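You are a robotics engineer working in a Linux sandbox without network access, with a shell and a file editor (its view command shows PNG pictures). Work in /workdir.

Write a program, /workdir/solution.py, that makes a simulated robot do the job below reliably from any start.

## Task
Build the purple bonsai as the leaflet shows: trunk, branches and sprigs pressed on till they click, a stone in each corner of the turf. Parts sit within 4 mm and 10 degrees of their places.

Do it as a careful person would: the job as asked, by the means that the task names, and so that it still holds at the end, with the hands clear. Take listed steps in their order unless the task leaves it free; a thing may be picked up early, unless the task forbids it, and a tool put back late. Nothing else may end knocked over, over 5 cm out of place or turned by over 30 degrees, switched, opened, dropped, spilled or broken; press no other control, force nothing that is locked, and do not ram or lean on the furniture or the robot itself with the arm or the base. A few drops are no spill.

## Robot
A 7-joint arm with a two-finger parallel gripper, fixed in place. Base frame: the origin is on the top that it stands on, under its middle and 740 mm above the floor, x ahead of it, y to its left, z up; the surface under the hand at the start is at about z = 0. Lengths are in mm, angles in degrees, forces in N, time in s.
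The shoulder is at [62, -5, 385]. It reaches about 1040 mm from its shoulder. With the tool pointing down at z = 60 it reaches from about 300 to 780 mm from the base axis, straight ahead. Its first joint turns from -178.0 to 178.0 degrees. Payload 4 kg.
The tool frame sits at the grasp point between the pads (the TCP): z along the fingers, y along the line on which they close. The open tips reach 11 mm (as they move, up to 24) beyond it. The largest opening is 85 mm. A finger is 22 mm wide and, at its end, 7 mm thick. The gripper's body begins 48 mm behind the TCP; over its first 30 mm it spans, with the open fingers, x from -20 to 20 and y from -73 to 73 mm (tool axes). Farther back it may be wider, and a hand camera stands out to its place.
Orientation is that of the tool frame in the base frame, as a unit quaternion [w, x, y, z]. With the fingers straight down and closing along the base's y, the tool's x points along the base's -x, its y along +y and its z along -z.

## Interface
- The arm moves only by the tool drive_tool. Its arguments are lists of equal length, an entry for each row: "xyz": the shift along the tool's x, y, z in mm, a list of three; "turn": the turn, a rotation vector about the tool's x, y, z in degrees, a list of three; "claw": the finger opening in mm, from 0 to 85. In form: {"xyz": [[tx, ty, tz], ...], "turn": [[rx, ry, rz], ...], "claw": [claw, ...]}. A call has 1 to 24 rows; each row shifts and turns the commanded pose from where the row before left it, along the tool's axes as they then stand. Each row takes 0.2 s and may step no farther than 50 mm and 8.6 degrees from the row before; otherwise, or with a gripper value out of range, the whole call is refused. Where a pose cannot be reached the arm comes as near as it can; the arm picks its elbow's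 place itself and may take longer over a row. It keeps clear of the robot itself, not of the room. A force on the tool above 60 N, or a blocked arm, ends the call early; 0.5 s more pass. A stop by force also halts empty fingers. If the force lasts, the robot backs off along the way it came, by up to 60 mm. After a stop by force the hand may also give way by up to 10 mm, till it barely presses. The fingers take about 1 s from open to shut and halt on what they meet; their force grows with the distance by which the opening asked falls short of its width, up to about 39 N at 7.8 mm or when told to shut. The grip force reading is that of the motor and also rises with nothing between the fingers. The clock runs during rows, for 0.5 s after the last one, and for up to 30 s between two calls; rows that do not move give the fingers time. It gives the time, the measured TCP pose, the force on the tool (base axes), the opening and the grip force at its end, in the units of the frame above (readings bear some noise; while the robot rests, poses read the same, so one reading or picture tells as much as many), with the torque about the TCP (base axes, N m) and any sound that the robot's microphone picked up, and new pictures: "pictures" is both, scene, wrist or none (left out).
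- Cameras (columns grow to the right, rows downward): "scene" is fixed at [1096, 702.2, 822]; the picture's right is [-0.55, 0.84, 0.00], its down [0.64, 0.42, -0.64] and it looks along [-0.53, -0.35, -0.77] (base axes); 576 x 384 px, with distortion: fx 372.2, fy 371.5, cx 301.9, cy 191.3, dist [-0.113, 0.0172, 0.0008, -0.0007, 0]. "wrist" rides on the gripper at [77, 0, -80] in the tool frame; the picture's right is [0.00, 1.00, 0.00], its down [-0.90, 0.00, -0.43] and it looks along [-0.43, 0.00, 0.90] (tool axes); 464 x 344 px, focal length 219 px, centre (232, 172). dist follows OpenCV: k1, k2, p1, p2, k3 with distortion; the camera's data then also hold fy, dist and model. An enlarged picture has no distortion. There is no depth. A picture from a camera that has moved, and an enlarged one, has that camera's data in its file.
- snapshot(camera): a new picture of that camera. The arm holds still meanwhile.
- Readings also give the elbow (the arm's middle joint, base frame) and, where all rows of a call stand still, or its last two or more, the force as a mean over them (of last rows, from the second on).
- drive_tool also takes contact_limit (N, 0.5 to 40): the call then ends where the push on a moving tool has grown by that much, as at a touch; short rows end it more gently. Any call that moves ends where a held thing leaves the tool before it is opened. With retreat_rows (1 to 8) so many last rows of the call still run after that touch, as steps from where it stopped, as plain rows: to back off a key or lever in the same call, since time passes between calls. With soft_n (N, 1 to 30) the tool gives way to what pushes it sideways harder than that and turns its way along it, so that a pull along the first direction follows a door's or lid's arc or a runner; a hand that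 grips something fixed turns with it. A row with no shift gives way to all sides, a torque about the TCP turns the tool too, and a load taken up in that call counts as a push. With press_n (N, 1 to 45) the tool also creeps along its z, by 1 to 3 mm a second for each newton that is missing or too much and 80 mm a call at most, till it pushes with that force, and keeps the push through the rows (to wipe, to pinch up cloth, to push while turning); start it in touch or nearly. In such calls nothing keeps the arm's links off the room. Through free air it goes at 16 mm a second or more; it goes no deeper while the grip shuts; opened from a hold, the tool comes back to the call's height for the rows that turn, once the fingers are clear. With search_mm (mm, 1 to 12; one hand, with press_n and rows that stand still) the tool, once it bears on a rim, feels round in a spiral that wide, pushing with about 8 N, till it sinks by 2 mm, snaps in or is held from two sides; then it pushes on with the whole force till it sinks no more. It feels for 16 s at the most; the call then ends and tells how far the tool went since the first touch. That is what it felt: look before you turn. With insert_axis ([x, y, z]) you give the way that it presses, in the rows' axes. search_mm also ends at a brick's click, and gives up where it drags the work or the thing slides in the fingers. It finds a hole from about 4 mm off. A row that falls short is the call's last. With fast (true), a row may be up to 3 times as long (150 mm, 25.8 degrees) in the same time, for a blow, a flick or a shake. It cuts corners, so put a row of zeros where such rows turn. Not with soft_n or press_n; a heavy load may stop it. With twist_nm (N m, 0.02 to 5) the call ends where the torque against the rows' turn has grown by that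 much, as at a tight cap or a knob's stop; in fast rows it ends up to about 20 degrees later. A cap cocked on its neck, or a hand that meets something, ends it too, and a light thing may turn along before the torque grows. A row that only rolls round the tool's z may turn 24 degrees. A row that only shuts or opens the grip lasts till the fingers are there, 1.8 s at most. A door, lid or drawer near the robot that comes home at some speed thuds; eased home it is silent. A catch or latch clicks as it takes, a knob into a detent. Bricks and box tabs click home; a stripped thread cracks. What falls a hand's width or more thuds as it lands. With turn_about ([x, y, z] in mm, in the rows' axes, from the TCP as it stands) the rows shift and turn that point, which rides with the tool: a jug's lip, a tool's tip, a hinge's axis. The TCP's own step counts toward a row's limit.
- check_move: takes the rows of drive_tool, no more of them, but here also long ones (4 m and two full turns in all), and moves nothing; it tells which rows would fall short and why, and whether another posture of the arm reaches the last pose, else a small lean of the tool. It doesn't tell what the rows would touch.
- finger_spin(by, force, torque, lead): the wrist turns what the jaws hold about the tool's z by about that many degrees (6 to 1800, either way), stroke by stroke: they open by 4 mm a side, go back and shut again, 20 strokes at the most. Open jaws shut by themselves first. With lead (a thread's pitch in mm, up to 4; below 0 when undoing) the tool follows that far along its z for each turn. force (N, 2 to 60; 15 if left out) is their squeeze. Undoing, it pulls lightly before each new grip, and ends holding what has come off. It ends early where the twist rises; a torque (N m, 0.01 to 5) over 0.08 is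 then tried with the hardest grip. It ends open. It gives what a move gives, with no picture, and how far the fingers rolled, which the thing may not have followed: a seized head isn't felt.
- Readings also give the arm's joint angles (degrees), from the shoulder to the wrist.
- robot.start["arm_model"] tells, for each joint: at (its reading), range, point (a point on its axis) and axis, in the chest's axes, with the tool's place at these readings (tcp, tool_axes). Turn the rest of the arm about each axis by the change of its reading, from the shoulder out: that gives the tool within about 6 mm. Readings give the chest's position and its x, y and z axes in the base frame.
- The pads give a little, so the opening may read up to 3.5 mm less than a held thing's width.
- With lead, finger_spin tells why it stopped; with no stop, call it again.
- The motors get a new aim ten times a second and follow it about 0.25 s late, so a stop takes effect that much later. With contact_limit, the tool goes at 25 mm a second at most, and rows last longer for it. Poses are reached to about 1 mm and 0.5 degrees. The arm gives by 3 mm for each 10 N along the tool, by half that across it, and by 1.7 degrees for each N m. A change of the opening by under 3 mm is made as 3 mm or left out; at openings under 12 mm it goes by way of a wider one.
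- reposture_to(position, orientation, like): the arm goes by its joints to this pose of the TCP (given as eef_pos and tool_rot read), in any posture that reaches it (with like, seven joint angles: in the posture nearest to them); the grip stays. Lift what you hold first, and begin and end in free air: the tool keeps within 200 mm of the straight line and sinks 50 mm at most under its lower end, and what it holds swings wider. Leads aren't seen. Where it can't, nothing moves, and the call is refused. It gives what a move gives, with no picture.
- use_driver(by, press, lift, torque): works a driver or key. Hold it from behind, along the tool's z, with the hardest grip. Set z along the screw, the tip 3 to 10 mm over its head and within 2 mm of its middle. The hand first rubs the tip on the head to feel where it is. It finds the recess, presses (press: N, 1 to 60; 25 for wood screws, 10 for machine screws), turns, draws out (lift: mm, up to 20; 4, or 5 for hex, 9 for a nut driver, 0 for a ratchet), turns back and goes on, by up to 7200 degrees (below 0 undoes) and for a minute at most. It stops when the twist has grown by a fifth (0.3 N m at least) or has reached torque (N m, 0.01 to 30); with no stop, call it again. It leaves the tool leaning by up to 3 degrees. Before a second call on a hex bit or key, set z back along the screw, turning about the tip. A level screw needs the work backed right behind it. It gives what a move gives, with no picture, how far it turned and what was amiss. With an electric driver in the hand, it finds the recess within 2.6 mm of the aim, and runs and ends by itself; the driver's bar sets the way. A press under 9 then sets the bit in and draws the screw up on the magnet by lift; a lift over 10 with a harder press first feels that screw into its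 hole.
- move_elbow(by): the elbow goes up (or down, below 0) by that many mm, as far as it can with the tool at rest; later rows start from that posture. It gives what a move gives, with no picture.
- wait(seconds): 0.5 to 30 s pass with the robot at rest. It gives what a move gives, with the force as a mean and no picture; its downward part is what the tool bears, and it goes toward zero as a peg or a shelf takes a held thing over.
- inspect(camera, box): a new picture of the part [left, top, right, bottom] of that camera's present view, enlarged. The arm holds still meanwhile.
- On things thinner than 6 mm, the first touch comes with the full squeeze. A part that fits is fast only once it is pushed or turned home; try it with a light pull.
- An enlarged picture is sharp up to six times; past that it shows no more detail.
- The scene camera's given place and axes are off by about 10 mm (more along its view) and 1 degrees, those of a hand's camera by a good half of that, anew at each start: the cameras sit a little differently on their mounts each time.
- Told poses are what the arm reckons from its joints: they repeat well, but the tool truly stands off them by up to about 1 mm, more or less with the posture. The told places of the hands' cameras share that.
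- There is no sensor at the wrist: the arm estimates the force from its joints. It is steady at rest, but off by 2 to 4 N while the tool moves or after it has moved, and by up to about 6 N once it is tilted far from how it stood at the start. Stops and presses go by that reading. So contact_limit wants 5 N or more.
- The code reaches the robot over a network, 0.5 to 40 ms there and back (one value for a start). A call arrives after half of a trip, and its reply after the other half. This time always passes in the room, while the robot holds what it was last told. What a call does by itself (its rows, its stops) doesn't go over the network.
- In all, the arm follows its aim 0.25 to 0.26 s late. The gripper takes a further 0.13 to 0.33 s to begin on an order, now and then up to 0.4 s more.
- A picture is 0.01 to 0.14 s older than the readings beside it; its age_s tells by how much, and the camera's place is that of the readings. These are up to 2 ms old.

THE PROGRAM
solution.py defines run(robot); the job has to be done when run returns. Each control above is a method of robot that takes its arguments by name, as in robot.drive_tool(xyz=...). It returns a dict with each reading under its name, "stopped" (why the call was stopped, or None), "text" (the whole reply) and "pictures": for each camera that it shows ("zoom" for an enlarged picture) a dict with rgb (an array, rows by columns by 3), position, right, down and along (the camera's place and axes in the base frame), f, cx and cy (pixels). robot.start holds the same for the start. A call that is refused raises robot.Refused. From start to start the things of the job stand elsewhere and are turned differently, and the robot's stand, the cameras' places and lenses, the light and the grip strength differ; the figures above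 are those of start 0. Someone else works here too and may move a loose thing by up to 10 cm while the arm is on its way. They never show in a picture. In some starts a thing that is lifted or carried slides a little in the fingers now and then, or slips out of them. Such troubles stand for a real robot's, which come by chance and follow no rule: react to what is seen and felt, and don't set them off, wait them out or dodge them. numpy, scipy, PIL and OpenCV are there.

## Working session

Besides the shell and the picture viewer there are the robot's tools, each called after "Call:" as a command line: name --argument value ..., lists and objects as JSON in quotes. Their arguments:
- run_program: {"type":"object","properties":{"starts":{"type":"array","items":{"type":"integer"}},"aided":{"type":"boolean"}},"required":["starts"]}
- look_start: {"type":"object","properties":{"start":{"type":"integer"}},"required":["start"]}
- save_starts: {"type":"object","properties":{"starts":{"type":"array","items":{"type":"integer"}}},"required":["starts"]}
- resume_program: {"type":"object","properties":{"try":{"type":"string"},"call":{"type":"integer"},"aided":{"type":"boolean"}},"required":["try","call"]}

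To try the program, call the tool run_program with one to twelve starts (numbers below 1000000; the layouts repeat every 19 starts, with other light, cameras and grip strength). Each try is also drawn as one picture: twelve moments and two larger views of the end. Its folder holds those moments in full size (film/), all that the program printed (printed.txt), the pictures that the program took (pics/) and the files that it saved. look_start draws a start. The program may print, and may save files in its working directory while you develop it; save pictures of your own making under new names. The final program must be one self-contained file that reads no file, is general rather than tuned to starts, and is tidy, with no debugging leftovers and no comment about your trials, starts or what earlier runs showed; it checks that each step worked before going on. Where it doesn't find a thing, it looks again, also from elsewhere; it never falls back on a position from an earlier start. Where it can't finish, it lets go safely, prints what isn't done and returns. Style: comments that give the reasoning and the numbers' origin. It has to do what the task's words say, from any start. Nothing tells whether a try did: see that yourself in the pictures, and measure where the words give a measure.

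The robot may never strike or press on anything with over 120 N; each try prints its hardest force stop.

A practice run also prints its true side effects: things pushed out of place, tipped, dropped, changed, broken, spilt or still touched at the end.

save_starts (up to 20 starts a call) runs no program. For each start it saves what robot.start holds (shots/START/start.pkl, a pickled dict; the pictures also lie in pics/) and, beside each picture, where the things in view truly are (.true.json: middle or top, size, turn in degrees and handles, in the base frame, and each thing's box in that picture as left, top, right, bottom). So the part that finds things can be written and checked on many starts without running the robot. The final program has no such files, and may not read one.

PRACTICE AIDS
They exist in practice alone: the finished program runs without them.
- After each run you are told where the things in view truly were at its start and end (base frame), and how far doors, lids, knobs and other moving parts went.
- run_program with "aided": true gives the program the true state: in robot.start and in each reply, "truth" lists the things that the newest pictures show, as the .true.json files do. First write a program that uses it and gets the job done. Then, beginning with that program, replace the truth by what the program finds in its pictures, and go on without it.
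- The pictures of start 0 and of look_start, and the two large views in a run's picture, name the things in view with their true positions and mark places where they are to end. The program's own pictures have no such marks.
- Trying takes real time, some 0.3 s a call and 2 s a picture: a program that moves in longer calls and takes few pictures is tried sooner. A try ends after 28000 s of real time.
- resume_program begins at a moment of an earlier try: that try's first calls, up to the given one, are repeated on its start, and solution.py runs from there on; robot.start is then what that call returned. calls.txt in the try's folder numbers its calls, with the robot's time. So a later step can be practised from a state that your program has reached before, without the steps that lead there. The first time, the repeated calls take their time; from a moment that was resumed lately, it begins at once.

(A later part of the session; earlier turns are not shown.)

View /workdir/tmp/m.png

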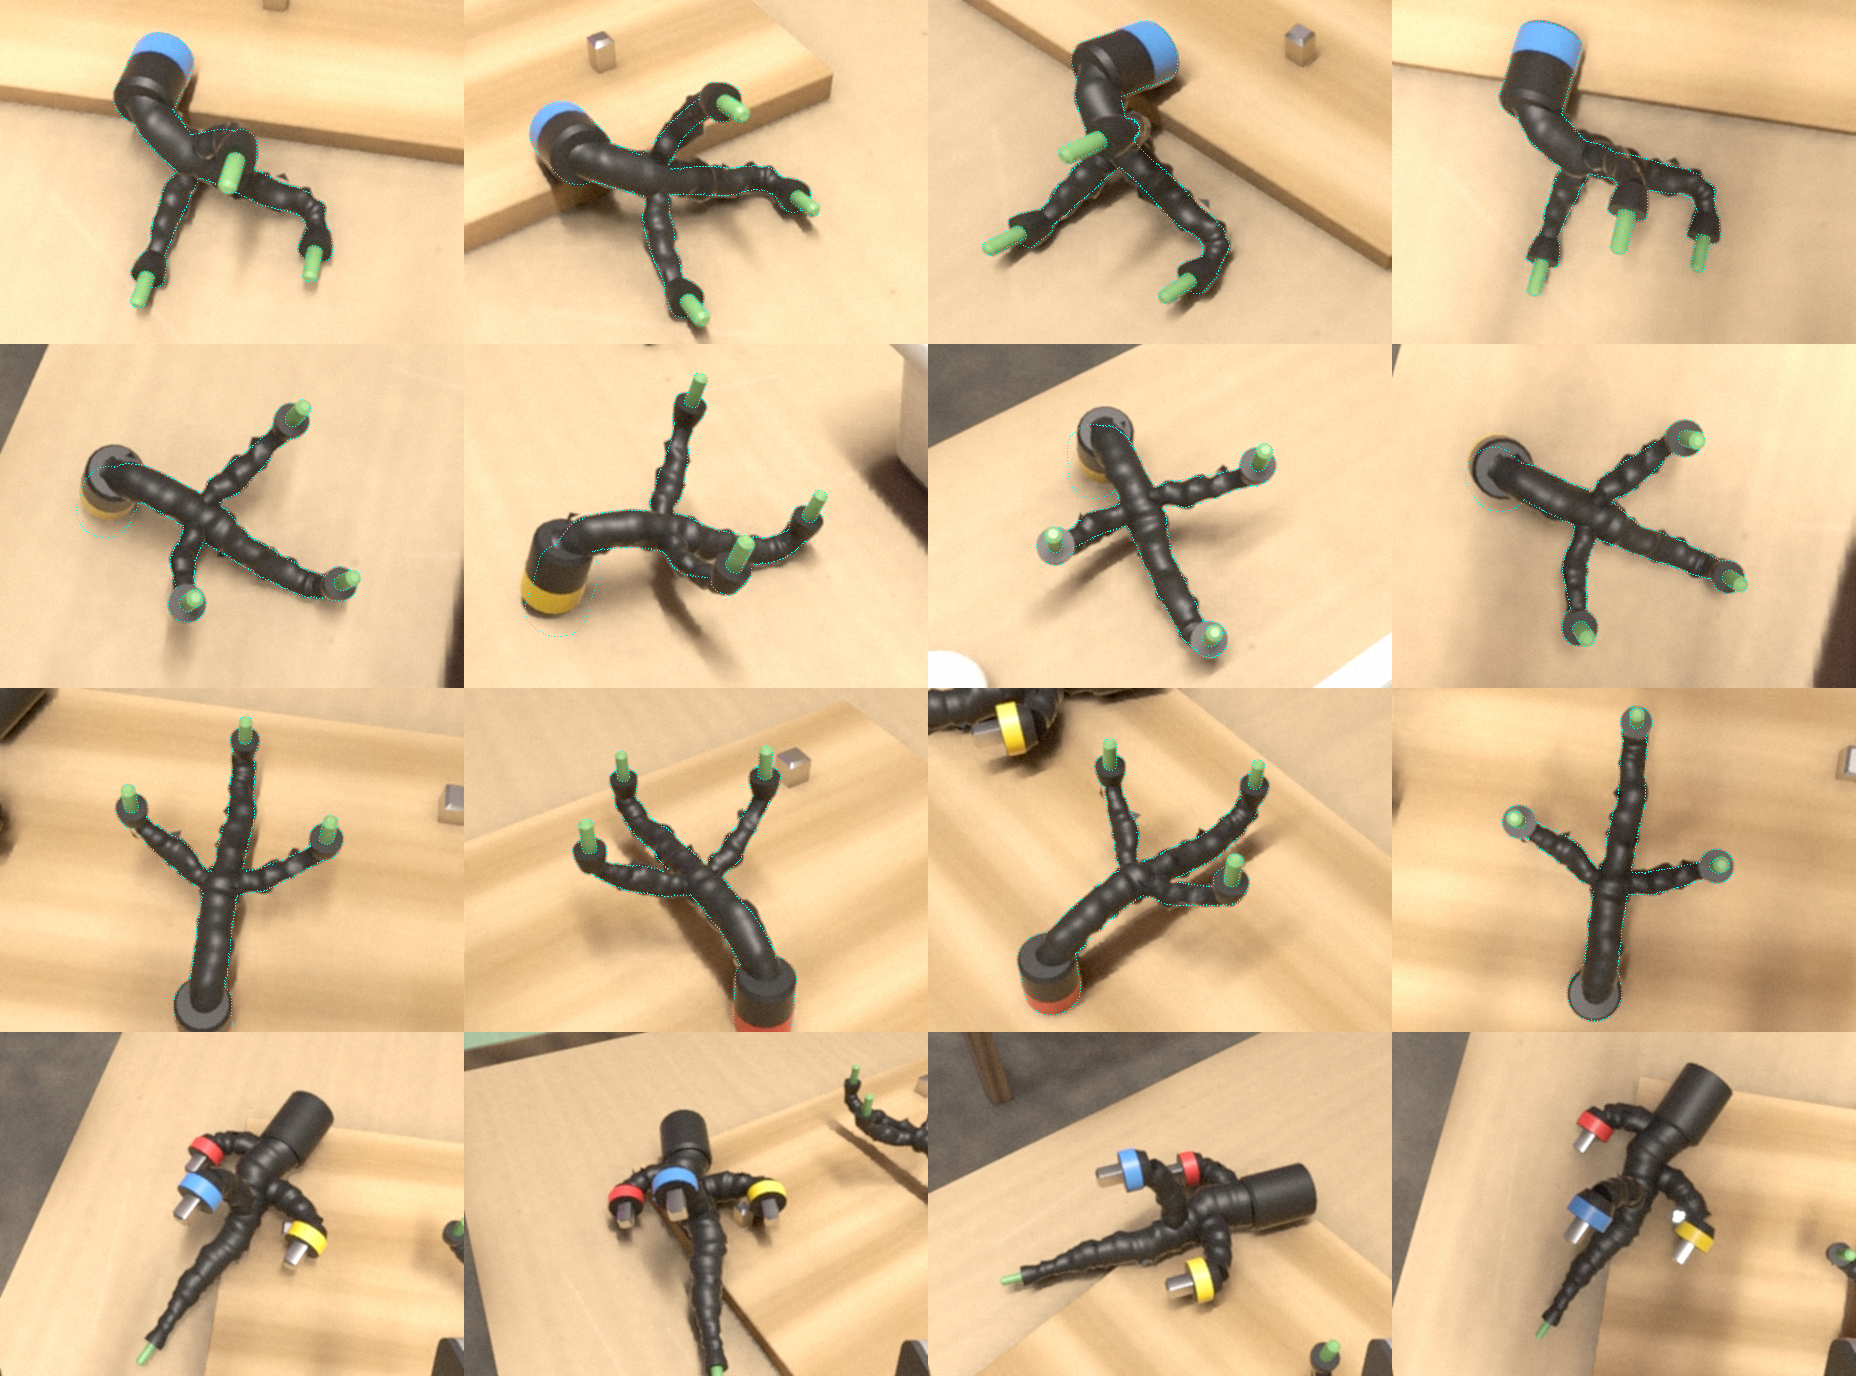

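```bash
cd /workdir && ls -la . src exp tmp runs | head -120
```

```text
.:
total 72
drwxr-xr-x 10 agent agent  4096 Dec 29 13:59 .
drwxr-xr-x 22 root  root   4096 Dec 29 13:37 ..
drwxr-xr-x  2 agent agent  4096 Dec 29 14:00 __pycache__
-rwxr-xr-x  1 agent agent   148 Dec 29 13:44 build.sh
-rw-r--r--  1 agent agent  5129 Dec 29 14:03 dev.py
drwxr-xr-x  2 agent agent  4096 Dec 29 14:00 exp
-rw-r--r--  1 agent agent   765 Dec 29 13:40 mont.py
drwxr-xr-x  2 agent agent  4096 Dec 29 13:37 pics
drwxr-xr-x  9 agent agent  4096 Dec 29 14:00 runs
drwxr-xr-x 32 agent agent  4096 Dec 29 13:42 shots
-rw-r--r--  1 agent agent 11938 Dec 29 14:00 solution.py
drwxr-xr-x  2 agent agent  4096 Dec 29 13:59 src
drwxr-xr-x  3 agent agent  4096 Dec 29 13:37 start0
drwxr-xr-x  2 agent agent  4096 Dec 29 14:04 tmp

exp:
total 24
drwxr-xr-x  2 agent agent 4096 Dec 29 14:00 .
drwxr-xr-x 10 agent agent 4096 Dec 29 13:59 ..
-rw-r--r--  1 agent agent  826 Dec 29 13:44 e1.py
-rw-r--r--  1 agent agent 2216 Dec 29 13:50 e2.py
-rw-r--r--  1 agent agent 1008 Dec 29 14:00 e3.py
-rw-r--r--  1 agent agent 3207 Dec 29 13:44 util.py

runs:
total 36
drwxr-xr-x  9 agent agent 4096 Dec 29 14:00 .
drwxr-xr-x 10 agent agent 4096 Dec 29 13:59 ..
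drwxr-xr-x  4 agent agent 4096 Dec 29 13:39 002_start5
drwxr-xr-x  4 agent agent 4096 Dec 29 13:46 004_start0
drwxr-xr-x  4 agent agent 4096 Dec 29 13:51 005_start19
drwxr-xr-x  4 agent agent 4096 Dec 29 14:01 006_start0
drwxr-xr-x  4 agent agent 4096 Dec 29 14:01 006_start10
drwxr-xr-x  4 agent agent 4096 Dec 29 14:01 006_start18
drwxr-xr-x  4 agent agent 4096 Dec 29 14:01 006_start5

src:
total 40
drwxr-xr-x  2 agent agent  4096 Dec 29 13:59 .
drwxr-xr-x 10 agent agent  4096 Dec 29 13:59 ..
-rw-r--r--  1 agent agent  2773 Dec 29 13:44 00_head.py
-rw-r--r--  1 agent agent  4950 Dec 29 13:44 10_kin.py
-rw-r--r--  1 agent agent 14257 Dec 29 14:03 20_vision.py
-rw-r--r--  1 agent agent  1932 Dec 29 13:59 30_hand.py

tmp:
total 19696
drwxr-xr-x  2 agent agent    4096 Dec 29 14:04 .
drwxr-xr-x 10 agent agent    4096 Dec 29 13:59 ..
-rw-r--r--  1 agent agent   10836 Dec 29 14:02 ba.pkl
-rw-r--r--  1 agent agent    2398 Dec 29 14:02 ba.py
-rw-r--r--  1 agent agent   10930 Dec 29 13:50 lib.py
-rw-r--r--  1 agent agent 3643964 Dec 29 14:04 m.png
-rw-r--r--  1 agent agent 2192372 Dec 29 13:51 m2.png
-rw-r--r--  1 agent agent     900 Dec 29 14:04 parts.py
-rw-r--r--  1 agent agent     762 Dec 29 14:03 pl.pkl
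-rw-r--r--  1 agent agent 3011047 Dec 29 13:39 sc0.png
-rw-r--r--  1 agent agent 3045926 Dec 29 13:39 sc1.png
-rw-r--r--  1 agent agent 2925433 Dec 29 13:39 sc2.png
-rw-r--r--  1 agent agent 2988897 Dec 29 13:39 sc3.png
-rw-r--r--  1 agent agent 2242529 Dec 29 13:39 sc4.png
-rw-r--r--  1 agent agent    7744 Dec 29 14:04 skel.pkl
-rw-r--r--  1 agent agent    7867 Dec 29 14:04 skel2.pkl
-rw-r--r--  1 agent agent    7867 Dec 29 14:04 skel3.pkl
-rw-r--r--  1 agent agent    1320 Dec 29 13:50 t1.py
-rw-r--r--  1 agent agent    1596 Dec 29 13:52 t2.py
-rw-r--r--  1 agent agent    1036 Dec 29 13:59 t3.py
-rw-r--r--  1 agent agent    1297 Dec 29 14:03 t4.py
-rw-r--r--  1 agent agent    3611 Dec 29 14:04 t5.py
-rw-r--r--  1 agent agent    1596 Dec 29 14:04 t6.py
-rw-r--r--  1 agent agent    1407 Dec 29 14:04 t7.py
-rw-r--r--  1 agent agent    1451 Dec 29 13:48 warp.py
```

```bash
cd /workdir && cat src/00_head.py src/10_kin.py
```

```text
import cv2
import numpy as np
from scipy import ndimage
from scipy.optimize import least_squares
from scipy.spatial import cKDTree
from scipy.spatial.transform import Rotation

# ---------------------------------------------------------------- geometry
# Poses are 4 x 4 matrices, lengths mm, angles degrees unless said otherwise.

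EX, EY, UP = np.eye(3)


def unit(v):
    v = np.asarray(v, float)
    return v / np.maximum(np.linalg.norm(v, axis=-1, keepdims=True), 1e-12)


def norm(v):
    return np.linalg.norm(v, axis=-1)


def rot(vector):
    """Rotation matrix of a rotation vector in degrees."""
    return Rotation.from_rotvec(np.radians(vector)).as_matrix()


def rotvec(matrix):
    return np.degrees(Rotation.from_matrix(matrix).as_rotvec())


def pose(place=(0, 0, 0), axes=np.eye(3)):
    place, axes = np.asarray(place, float), np.asarray(axes, float)
    out = np.zeros(np.broadcast_shapes(place.shape[:-1], axes.shape[:-2]) + (4, 4))
    out[..., :3, :3], out[..., :3, 3], out[..., 3, 3] = axes, place, 1
    return out


def inv(T):
    back = np.swapaxes(T[..., :3, :3], -1, -2)
    return pose(-(back @ T[..., :3, 3:])[..., 0], back)


def apply(T, points):
    """Points (n x 3, or one) carried by a pose or by a stack of poses."""
    points = np.asarray(points, float)
    if points.ndim == 1:
        return T[..., :3, :3] @ points + T[..., :3, 3]
    return points @ np.swapaxes(T[..., :3, :3], -1, -2) + T[..., None, :3, 3]


def shifted(T, by):
    return pose(T[..., :3, 3] + by, T[..., :3, :3])


def nudged(T, six, about=None):
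    """T shifted by six[:3] and turned by six[3:] (base axes) about a point, by default its origin."""
    about = T[:3, 3] if about is None else about
    turn = rot(six[3:6])
    return pose(turn @ (T[:3, 3] - about) + about + six[:3], turn @ T[:3, :3])


def frame_zy(z, y):
    """Axes with this z, and y as near to the given one as can be."""
    z = unit(z)
    x = unit(np.cross(y, z))
    return np.stack([x, np.cross(z, x), np.broadcast_to(z, x.shape)], -1)


def heading(azimuth, elevation=0.0):
    a, e = np.broadcast_arrays(np.radians(azimuth), np.radians(elevation))
    return np.stack([np.cos(a) * np.cos(e), np.sin(a) * np.cos(e), np.sin(e)], -1)


def azimuth_of(v):
    return np.degrees(np.arctan2(v[..., 1], v[..., 0]))


def wrap(angle):
    return (angle + 180.0) % 360.0 - 180.0


def angle_between(a, b):
    return np.degrees(np.arccos(np.clip(np.sum(unit(a) * unit(b), -1), -1, 1)))


def gap(A, B):
    """Distance and angle between two poses."""
    return norm(A[:3, 3] - B[:3, 3]), norm(rotvec(A[:3, :3].T @ B[:3, :3]))


def between(A, B, share):
    turn = rotvec(A[:3, :3].T @ B[:3, :3])
    return pose(A[:3, 3] + share * (B[:3, 3] - A[:3, 3]), A[:3, :3] @ rot(share * turn))


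# ---------------------------------------------------------------- kinematics

def axis_turns(axis, angles):
    """Rotation matrices about one axis for an array of angles."""
    cross = np.cross(np.eye(3), axis)
    a = np.radians(angles)[..., None, None]
    return np.eye(3) + np.sin(a) * cross + (1 - np.cos(a)) * (cross @ cross)


class Kinematics:
    """The arm of robot.start["arm_model"], brought back to its zero posture (straight up)."""

    def __init__(self, start):
        model = start["arm_model"]
        chest = pose(start["chest position"], np.array(start["chest axes"]).T)
        points = apply(chest, model["point"])
        axes = unit(np.array(model["axis"]) @ chest[:3, :3].T)
        tool = chest @ pose(model["tcp"], Rotation.from_matrix(np.array(model["tool_axes"]).T).as_matrix())
        for j, angle in enumerate(model["at"]):
            turn = rot(-angle * axes[j])
            undo = pose(points[j] - turn @ points[j], turn)
            points[j + 1:], axes[j + 1:] = apply(undo, points[j + 1:]), axes[j + 1:] @ turn.T
            tool = undo @ tool
        self.points, self.axes, self.tool = points, axes, tool
        self.low, self.high = np.array(model["range"], float).T
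        self.shoulder = np.array([points[0, 0], points[0, 1], points[1, 2]])
        self.upper, self.fore = points[3, 2] - points[1, 2], points[5, 2] - points[3, 2]
        self.hand = tool[2, 3] - points[5, 2]

    def chain(self, q):
        """Tool poses, joint points and joint axes for postures q (... x 7)."""
        q = np.asarray(q, float)
        R, p = np.eye(3), np.zeros(3)
        points, axes = [], []
        for j in range(7):
            points.append(np.broadcast_to(R @ self.points[j] + p, q.shape[:-1] + (3,)))
            axes.append(np.broadcast_to(R @ self.axes[j], q.shape[:-1] + (3,)))
            R = R @ axis_turns(self.axes[j], q[..., j])
            p = points[-1] - R @ self.points[j]
        return pose(p, R) @ self.tool, np.stack(points, -2), np.stack(axes, -2)

    def forward(self, q):
        return self.chain(q)[0]

    def refine(self, T, q, rounds=6):
        """The postures nearest to q that reach T (damped Newton), and by how many mm they miss."""
        q = np.array(q, float)
        for step in range(rounds + 1):
            now, points, axes = self.chain(q)
            turn = 0.5 * np.cross(now[..., :3, :3], T[..., :3, :3], axis=-2).sum(-1)
            error = np.concatenate([T[..., :3, 3] - now[..., :3, 3], 300 * turn], -1)  # 300 mm weigh as 1 rad
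            if step == rounds:
                return q, norm(error)
            J = np.concatenate([np.cross(axes, now[..., None, :3, 3] - points), 300 * axes], -1)
            Jt = np.swapaxes(J, -1, -2)
            move = (J @ np.linalg.solve(Jt @ J + 100 * np.eye(6), error[..., None]))[..., 0]
            q = np.clip(q + np.clip(np.degrees(move), -15, 15), self.low, self.high)

    def postures(self, T, swivels=(0, -25, 25, -50, 50)):
        """Closed-form postures (poses x swivels*2 x 7) of the arm without its 12 mm link offsets,
        for elbows swung so far from straight up and both wrist flips; NaN where out of reach."""
        reach = T[:, :3, 3] - self.hand * T[:, :3, 2] - self.shoulder
        d = norm(reach)
        bend = (d ** 2 - self.upper ** 2 - self.fore ** 2) / (2 * self.upper * self.fore)
        q4 = np.arccos(np.where(np.abs(bend) < 1, bend, np.nan))[:, None]
        lift = np.arctan2(self.fore * np.sin(q4), self.upper + self.fore * np.cos(q4))[..., None]
        line = unit(reach)[:, None]
        side = unit(np.cross(UP, line))
        s = np.radians(swivels)[None, :, None]
        hinge = np.cos(s) * side - np.sin(s) * np.cross(line, side)
        upper = np.cos(lift) * line + np.sin(lift) * np.cross(line, hinge)
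        elbow = np.stack([np.cross(hinge, upper), hinge, upper], -1)
        # Of the shoulder's two solutions, the one whose first joint faces the wrist.
        sign = np.where(np.sum(upper[..., :2] * line[..., :2], -1) < 0, -1.0, 1.0)
        q1, q2, q3 = self.euler(elbow, sign)
        wrist = np.swapaxes(elbow @ axis_turns(EY, np.degrees(q4)), -1, -2) @ (T[:, None, :3, :3] @ self.tool[:3, :3].T)
        out = []
        for flip in (1.0, -1.0):
            q5, q6, q7 = self.euler(wrist, flip)
            out.append(np.stack([q1, q2, -q3, np.broadcast_to(q4, q1.shape), -q5, q6, -q7], -1))
        return np.degrees(np.concatenate(out, 1))

    @staticmethod
    def euler(R, sign):
        """Angles of R = Rz Ry Rz, the middle one with the given sign."""
        return (np.arctan2(sign * R[..., 1, 2], sign * R[..., 0, 2]), sign * np.arccos(np.clip(R[..., 2, 2], -1, 1)),
                np.arctan2(sign * R[..., 2, 1], -sign * R[..., 2, 0]))

    def slack(self, q):
        """Degrees left to the nearest joint limit; NaN postures get a large negative value."""
        return np.nan_to_num(np.minimum(q - self.low, self.high - q).min(-1), nan=-999)
```

```bash
cd /workdir && cat src/20_vision.py src/30_hand.py
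```

```text
# ---------------------------------------------------------------- pictures and model fitting

# The hand camera's nominal place and axes (right, down, along) in the tool frame, from the robot's description.
NOMINAL_MOUNT = pose([77, 0, -80], frame_zy([-0.4305, 0, 0.9026], [-0.9026, 0, -0.4305]))

# For each colour, the mix of red, green and blue that drops across its outline against wood, turf or black.
COLOUR_MIX = {
    "black": (-0.7, -0.3, 0), "white": (0, 0.2, 0.8), "grey": (0.5, 0, 0.5), "green": (-1.0, 1.3, -0.3),
    "red": (0.8, -1.0, 0.2), "yellow": (0.4, 0.6, -1.2), "blue": (-0.7, 0, 0.7), "lilac": (0.2, -1.5, 1.3),
    "hidden": (0, 0, 0),  # hides what is behind it, but its own outline is not trusted
}
COLOURS = list(COLOUR_MIX)


class View:
    """A picture with its camera. The hand camera's views also know the tool pose they were taken from."""

    def __init__(self, picture, tool=None, mount=None, opening=85.0):
        self.rgb = picture["rgb"].astype(np.float32)
        self.size = np.array(self.rgb.shape[1::-1])
        self.focal = np.array([picture["f"], picture.get("fy", picture["f"])])
        self.centre = np.array([picture["cx"], picture["cy"]]) - 0.5  # told from the corner of the first pixel
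        self.dist = np.array(picture.get("dist", [0] * 5), float)
        self.tool, self.opening = tool, opening
        self.pose = told_camera(picture) if tool is None else tool @ mount

    def project(self, points):
        """Pixels and depths of points."""
        local = (points - self.pose[:3, 3]) @ self.pose[:3, :3]
        depth = local[..., 2]
        flat = local[..., :2] / np.maximum(depth, 1.0)[..., None]
        if self.dist.any():
            r2 = np.minimum(np.sum(flat ** 2, -1, keepdims=True), 2.0)
            flat = flat * (1 + self.dist[0] * r2 + self.dist[1] * r2 ** 2)
        return flat * self.focal + self.centre, depth

    def rays(self, pixels):
        bent = (np.asarray(pixels, float) - self.centre) / self.focal
        flat = bent
        for _ in range(8 if self.dist.any() else 0):
            r2 = np.sum(flat ** 2, -1, keepdims=True)
            flat = bent / (1 + self.dist[0] * r2 + self.dist[1] * r2 ** 2)
        return unit(np.concatenate([flat, np.ones_like(flat[..., :1])], -1) @ self.pose[:3, :3].T)

    def on_level(self, pixels, z):
        """Where the rays of these pixels meet the level z."""
        rays = self.rays(pixels)
        return self.pose[:3, 3] + rays * ((z - self.pose[2, 3]) / np.minimum(rays[..., 2], -0.02))[..., None]

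    def shows(self, points, border=2):
        pixels, depth = self.project(points)
        return (depth > 5) & np.all((pixels >= border) & (pixels <= self.size - 1 - border), -1)


def told_camera(picture):
    axes = np.stack([picture["right"], picture["down"], picture["along"]], 1)
    return pose(picture["position"], Rotation.from_matrix(axes).as_matrix())


def sample(image, pixels, outside=None):
    """The image's values at pixel positions of any shape, interpolated."""
    flat = np.ascontiguousarray(np.clip(pixels, -1e4, 1e4), np.float32).reshape(-1, 2)
    width = 1024  # remap wants a two-dimensional map of moderate size
    grid = np.zeros((len(flat) // width + 1, width, 2), np.float32)
    grid.reshape(-1, 2)[:len(flat)] = flat
    mode = dict(borderMode=cv2.BORDER_REPLICATE) if outside is None else dict(borderValue=(outside,) * 4)
    values = cv2.remap(image, grid, None, cv2.INTER_LINEAR, **mode)
    return values.reshape((-1,) + image.shape[2:])[:len(flat)].reshape(pixels.shape[:-1] + image.shape[2:])


def ring(centre, radius, count=32):
    return np.asarray(centre, float) + radius * heading(np.arange(count) * 360.0 / count)


def drum(x, y, low, high, radius, top_radius=None, count=32):
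    """The corners of an upright cylinder or cone."""
    return np.vstack([ring([x, y, low], radius, count), ring([x, y, high], top_radius or radius, count)])


def block(xs, ys, zs):
    return np.array([[x, y, z] for x in xs for y in ys for z in zs], float)


class Shape:
    """What a thing looks like: convex solids (colour, corners) and black limbs, chains of balls (x, y, z, radius)."""

    def __init__(self, solids, limbs=()):
        self.solids = [(COLOURS.index(colour), np.asarray(corners, float)) for colour, corners in solids]
        self.limbs = [np.asarray(limb, float) for limb in limbs]

    def pieces(self, eye):
        """Convex pieces (colour, corners) that have the thing's outline as seen from this point of its frame."""
        out = list(self.solids)
        circle = ring([0, 0, 0], 1.0, 16)
        for limb in self.limbs:
            facing = frame_zy(limb[:, :3] - eye, unit([0.31, 0.83, 0.47]))
            discs = limb[:, None, :3] + limb[:, 3, None, None] * (circle @ np.swapaxes(facing, 1, 2))
            out += [(COLOURS.index("black"), discs[k:k + 2].reshape(-1, 3)) for k in range(len(limb) - 1)]
        return out


class Body:
    """A shape at a pose: in the base frame or, if held, in the tool frame. A fit may move it by about `play`
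    (three shifts, three turns, one standard deviation, along its frame's parent axes); None keeps it still."""

    def __init__(self, shape, at, play=None, held=False, pivot=(0, 0, 0)):
        self.shape, self.pose, self.held, self.pivot = shape, at, held, np.array(pivot, float)
        self.play = None if play is None else np.array(play, float)
        self.match, self.seen, self.spread = 0.0, 0, np.full(6, np.inf)

    def placed(self, view):
        return view.tool @ self.pose if self.held else self.pose


def paint(view, bodies):
    """Paints the bodies' pieces from far to near. Returns the picture of piece numbers (-1: none) and the pieces
    as (body number, piece number, colour, corners, pixels, outline's corner numbers)."""
    pieces = []
    for number, body in enumerate(bodies):
        T = body.placed(view)
        for index, (colour, corners) in enumerate(body.shape.pieces(apply(inv(T), view.pose[:3, 3]))):
            corners = apply(T, corners)
            pixels, depth = view.project(corners)
            if depth.min() > 5 and (pixels.max(0) > 0).all() and (pixels.min(0) < view.size).all():
                hull = cv2.convexHull(pixels.astype(np.float32), returnPoints=False)[:, 0]
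                pieces.append((norm(corners - view.pose[:3, 3]).max(), (number, index, colour, corners, pixels, hull)))
    pieces = [piece for _, piece in sorted(pieces, key=lambda p: -p[0])]
    label = np.full(view.size[::-1], -1, np.int32)
    for k, (_, _, _, _, pixels, hull) in enumerate(pieces):
        cv2.fillConvexPoly(label, np.round(np.clip(pixels[hull], -3e4, 3e4) * 16).astype(np.int32), k, shift=4)
    return label, pieces


def outline(view, bodies, spacing=4.0):
    """Points along the visible outlines, a few pixels apart, as a dict of arrays; None if there are none."""
    label, pieces = paint(view, bodies)
    rows = []
    for k, (number, index, colour, corners, pixels, hull) in enumerate(pieces):
        if COLOURS[colour] == "hidden" or len(hull) < 3:
            continue
        after = np.roll(hull, -1)
        side = pixels[after] - pixels[hull]
        length = norm(side)
        ends = np.cumsum(length)
        along = np.arange((k * 0.618 % 1) * spacing, ends[-1], spacing)
        edge = np.searchsorted(ends, along)
        share = 1 - (ends[edge] - along) / np.maximum(length[edge], 1e-9)
        rows.append(np.column_stack([
            corners[hull[edge]] + share[:, None] * (corners[after[edge]] - corners[hull[edge]]),
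            unit(side[edge, ::-1] * [1, -1]), np.tile([number, index, colour], (len(edge), 1)),
            hull[edge], after[edge], share]))
    if not rows:
        return None
    rows = np.vstack(rows)
    rows = rows[view.shows(rows[:, :3], 5)]
    pixels, normal, colour = view.project(rows[:, :3])[0], rows[:, 3:5], rows[:, 7]
    colour_of = np.array([p[2] for p in pieces] + [-1])

    def colour_at(offset):
        u, v = np.round(pixels + offset * normal).astype(int).T
        return colour_of[label[v, u]]

    # An edge between black and a colour is measured once, from the colour's side.
    outside, hidden = colour_at(1.6), COLOURS.index("hidden")
    free = np.where(colour == COLOURS.index("black"), (outside < 0) & (colour_at(3.5) < 0), (outside != colour) & (outside != hidden))
    rows = rows[free & (colour_at(-1.2) == colour)]
    if len(rows) == 0:
        return None
    return dict(point=rows[:, :3], normal=rows[:, 3:5], body=rows[:, 5].astype(int), piece=rows[:, 6].astype(int),
                colour=rows[:, 7].astype(int), corners=rows[:, 8:10].astype(int), share=rows[:, 10])


def measure_outline(view, bodies, reach):
    """The outline's points, each with how far outside it (pixels, within reach mm) the picture has its edge,
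    how clear that edge is (0 to 1) and how that distance changes as the point moves (pixels per mm)."""
    o = outline(view, bodies)
    if o is None:
        return None
    pixels, depth = view.project(o["point"])
    o["scale"] = view.focal[0] / depth
    step = np.maximum(reach * o["scale"] / 10, 0.4)
    ticks = np.arange(-12, 13)
    line = sample(view.rgb, pixels[:, None] + (step[:, None] * ticks)[..., None] * o["normal"][:, None])
    profile = np.einsum("nkc,nc->nk", line, np.array(list(COLOUR_MIX.values()))[o["colour"]])
    drop = np.pad(profile[:, :-4] + profile[:, 1:-3] - profile[:, 3:-1] - profile[:, 4:], ((0, 0), (2, 2)), "edge") / 2
    best = np.clip(np.argmax(drop * np.exp(-0.5 * (ticks / 9) ** 2), 1), 3, 21)
    left, middle, right = (drop[np.arange(len(best)), best + k] for k in (-1, 0, 1))
    fine = np.clip(0.5 * (right - left) / np.maximum(2 * middle - left - right, 1e-3), -1, 1)
    o["offset"] = (ticks[best] + fine) * step
    o["clear"] = np.clip((middle / np.minimum(step / 0.7, 1) - 8) / 30, 0, 1)  # grain makes drops of up to 8 levels
    slope = np.sum(o["normal"] * (pixels - view.centre) / view.focal, 1)
    o["pull"] = o["scale"][:, None] * (np.column_stack([o["normal"], -slope]) @ view.pose[:3, :3].T)
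    return o


def twist_rows(o, rows, about, axes=np.eye(3)):
    """How the offsets of these rows change with a shift (mm) and a turn (degrees) about a point, along given axes."""
    pull = o["pull"][rows]
    return np.hstack([pull @ axes, np.radians(np.cross(o["point"][rows] - about, pull)) @ axes])


ARM_PLAY = np.array([0.3, 0.3, 0.3, 0.05, 0.05, 0.05])  # how far a told tool pose is off, from posture to posture
MOUNT_PLAY = np.array([6, 6, 12, 0.7, 0.7, 0.7])  # the hand camera's mounting error, from the robot's description


def fit(bodies, views, reaches=(3, 2, 1.2, 0.8, 0.6), mount=None, hand=None, view_play=ARM_PLAY):
    """Moves the bodies till their outlines lie on the pictures' edges, searching less far in each round.
    Each view's tool pose may give a little. With a mount, that is fitted too and returned.
    hand(opening) gives the body of the gripper, which hides things and marks the mount."""
    count = len(bodies)
    first_view = 6 * count + 6
    play = np.concatenate([np.full(6, 1e-4) if b.play is None else b.play for b in bodies]
                          + [MOUNT_PLAY if mount is not None else np.full(6, 1e-4)]
                          + [np.r_[view_play, 0.4] for _ in views])  # the last: blur fattens outlines, in pixels
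    state = np.zeros(len(play))
    starts, tools = [b.pose for b in bodies], [v.tool for v in views]
    cameras = [v.pose for v in views]
    first_mount = mount
    for reach in list(reaches) + [None]:
        H, g = np.diag(play ** -2.0), -state / play ** 2
        good, seen = np.zeros(count + 1), np.zeros(count + 1)
        for k, view in enumerate(views):
            cast = [b for b in bodies] + ([hand(view.opening)] if hand and view.tool is not None else [])
            o = measure_outline(view, cast, reach or reaches[-1])
            if o is None:
                continue
            J = np.zeros((len(o["offset"]), len(play)))
            column = first_view + 7 * k
            for number, body in enumerate(cast):
                rows = o["body"] == number
                if number < count:
                    J[rows, 6 * number:6 * number + 6] = twist_rows(
                        o, rows, apply(body.placed(view), body.pivot), view.tool[:3, :3] if body.held else np.eye(3))
                if not body.held:
                    J[rows, column:column + 6] = -twist_rows(o, rows, (cameras[k] if tools[k] is None else tools[k])[:3, 3])
            if view.tool is not None:
                J[:, 6 * count:first_view] = -twist_rows(o, slice(None), view.pose[:3, 3], view.tool[:3, :3])
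            J[:, column + 6] = 1
            error = o["offset"] - state[column + 6]
            width = np.maximum(0.3 * (reach or reaches[-1]) * o["scale"], 0.5)
            weight = o["clear"] / (1 + (error / width) ** 2) ** 2 / np.maximum(width, 1.0) ** 2
            H += J.T @ (J * weight[:, None])
            g += J.T @ (weight * error)
            np.add.at(good, o["body"], (o["clear"] > 0.2) & (np.abs(error) < np.maximum(0.55 * o["scale"], 0.9)))
            np.add.at(seen, o["body"], 1)
        if reach is None:
            break
        state += np.linalg.solve(H, g)
        for number, body in enumerate(bodies):
            body.pose = nudged(starts[number], state[6 * number:6 * number + 6], apply(starts[number], body.pivot))
        if mount is not None:
            mount = nudged(first_mount, state[6 * count:first_view])
        for k, view in enumerate(views):
            give = state[first_view + 7 * k:]
            if tools[k] is None:
                view.pose = nudged(cameras[k], give)
            else:
                view.tool = nudged(tools[k], give)
                view.pose = view.tool @ (inv(tools[k]) @ cameras[k] if mount is None else mount)
    spread = np.sqrt(np.diag(np.linalg.inv(H)))
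    for number, body in enumerate(bodies):
        body.seen, body.match = int(seen[number]), good[number] / max(seen[number], 1)
        body.spread = spread[6 * number:6 * number + 6]
    for view, tool, camera in zip(views, tools, cameras):
        view.fitted = view.pose
        view.tool, view.pose = tool, camera if mount is None or tool is None else tool @ mount
    return mount


# ---------------------------------------------------------------- the gripper

def tip_depth(opening):
    """How far the fingertips reach beyond the TCP: they ride on 57 mm links, from 11 mm when open to 24 when shut."""
    return np.sqrt(57.15 ** 2 - (opening / 2 - 5.5) ** 2) - 32.55


def hand_boxes(opening):
    """The hand as boxes (low corner, high corner) in the tool frame, measured in pictures of it. Pads come first."""
    h, t = opening / 2, tip_depth(opening)
    finger = [[(-11, h, t - 38), (11, h + 6.5, t)],  # pad
              [(-8, h + 6.5, t - 38), (8, h + 14, t - 6)],  # the finger behind it
              [(-19.5, h, t - 56), (19.5, h + 17, t - 38)],  # inner knuckle
              [(-14, h + 17, t - 56), (14, h + 33, t - 39)],  # outer knuckle
              [(-20, 0, -95), (20, max(h + 33, 66), t - 56 if opening > 60 else -48)]]  # linkage and palm
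    finger[4][0] = (-20, h, -95)
    boxes = []
    for low, high in finger:
        boxes += [[low, high], [(low[0], -high[1], low[2]), (high[0], -low[1], high[2])]]
    boxes += [[(-20, -43, -95), (20, 43, -50)],  # palm
              [(-32, -40, -100), (32, 40, -62)],  # housing
              [(-38, -38, -250), (38, 38, -92)],  # wrist
              [(-57, -19, -122), (-36, 19, -80)],  # box on the wrist's back
              [(36, -20, -125), (101, 20, -74)],  # hand camera and its bracket
              [(30, -47, -178), (82, 47, -125)]]  # the arm's own camera housing
    return np.array(boxes, float)


def hand_body(opening, pads="hidden"):
    """The fingers as the hand camera sees them. They hide a little more than their boxes, which are not exact."""
    solids = []
    for k, (low, high) in enumerate(hand_boxes(opening)[:8]):
        grow = 0.0 if k < 2 and pads != "hidden" else 1.0
        solids.append((pads if k < 2 else "hidden", block(*zip(low - grow, high + grow))))
    return Body(Shape(solids), np.eye(4), held=True)
```

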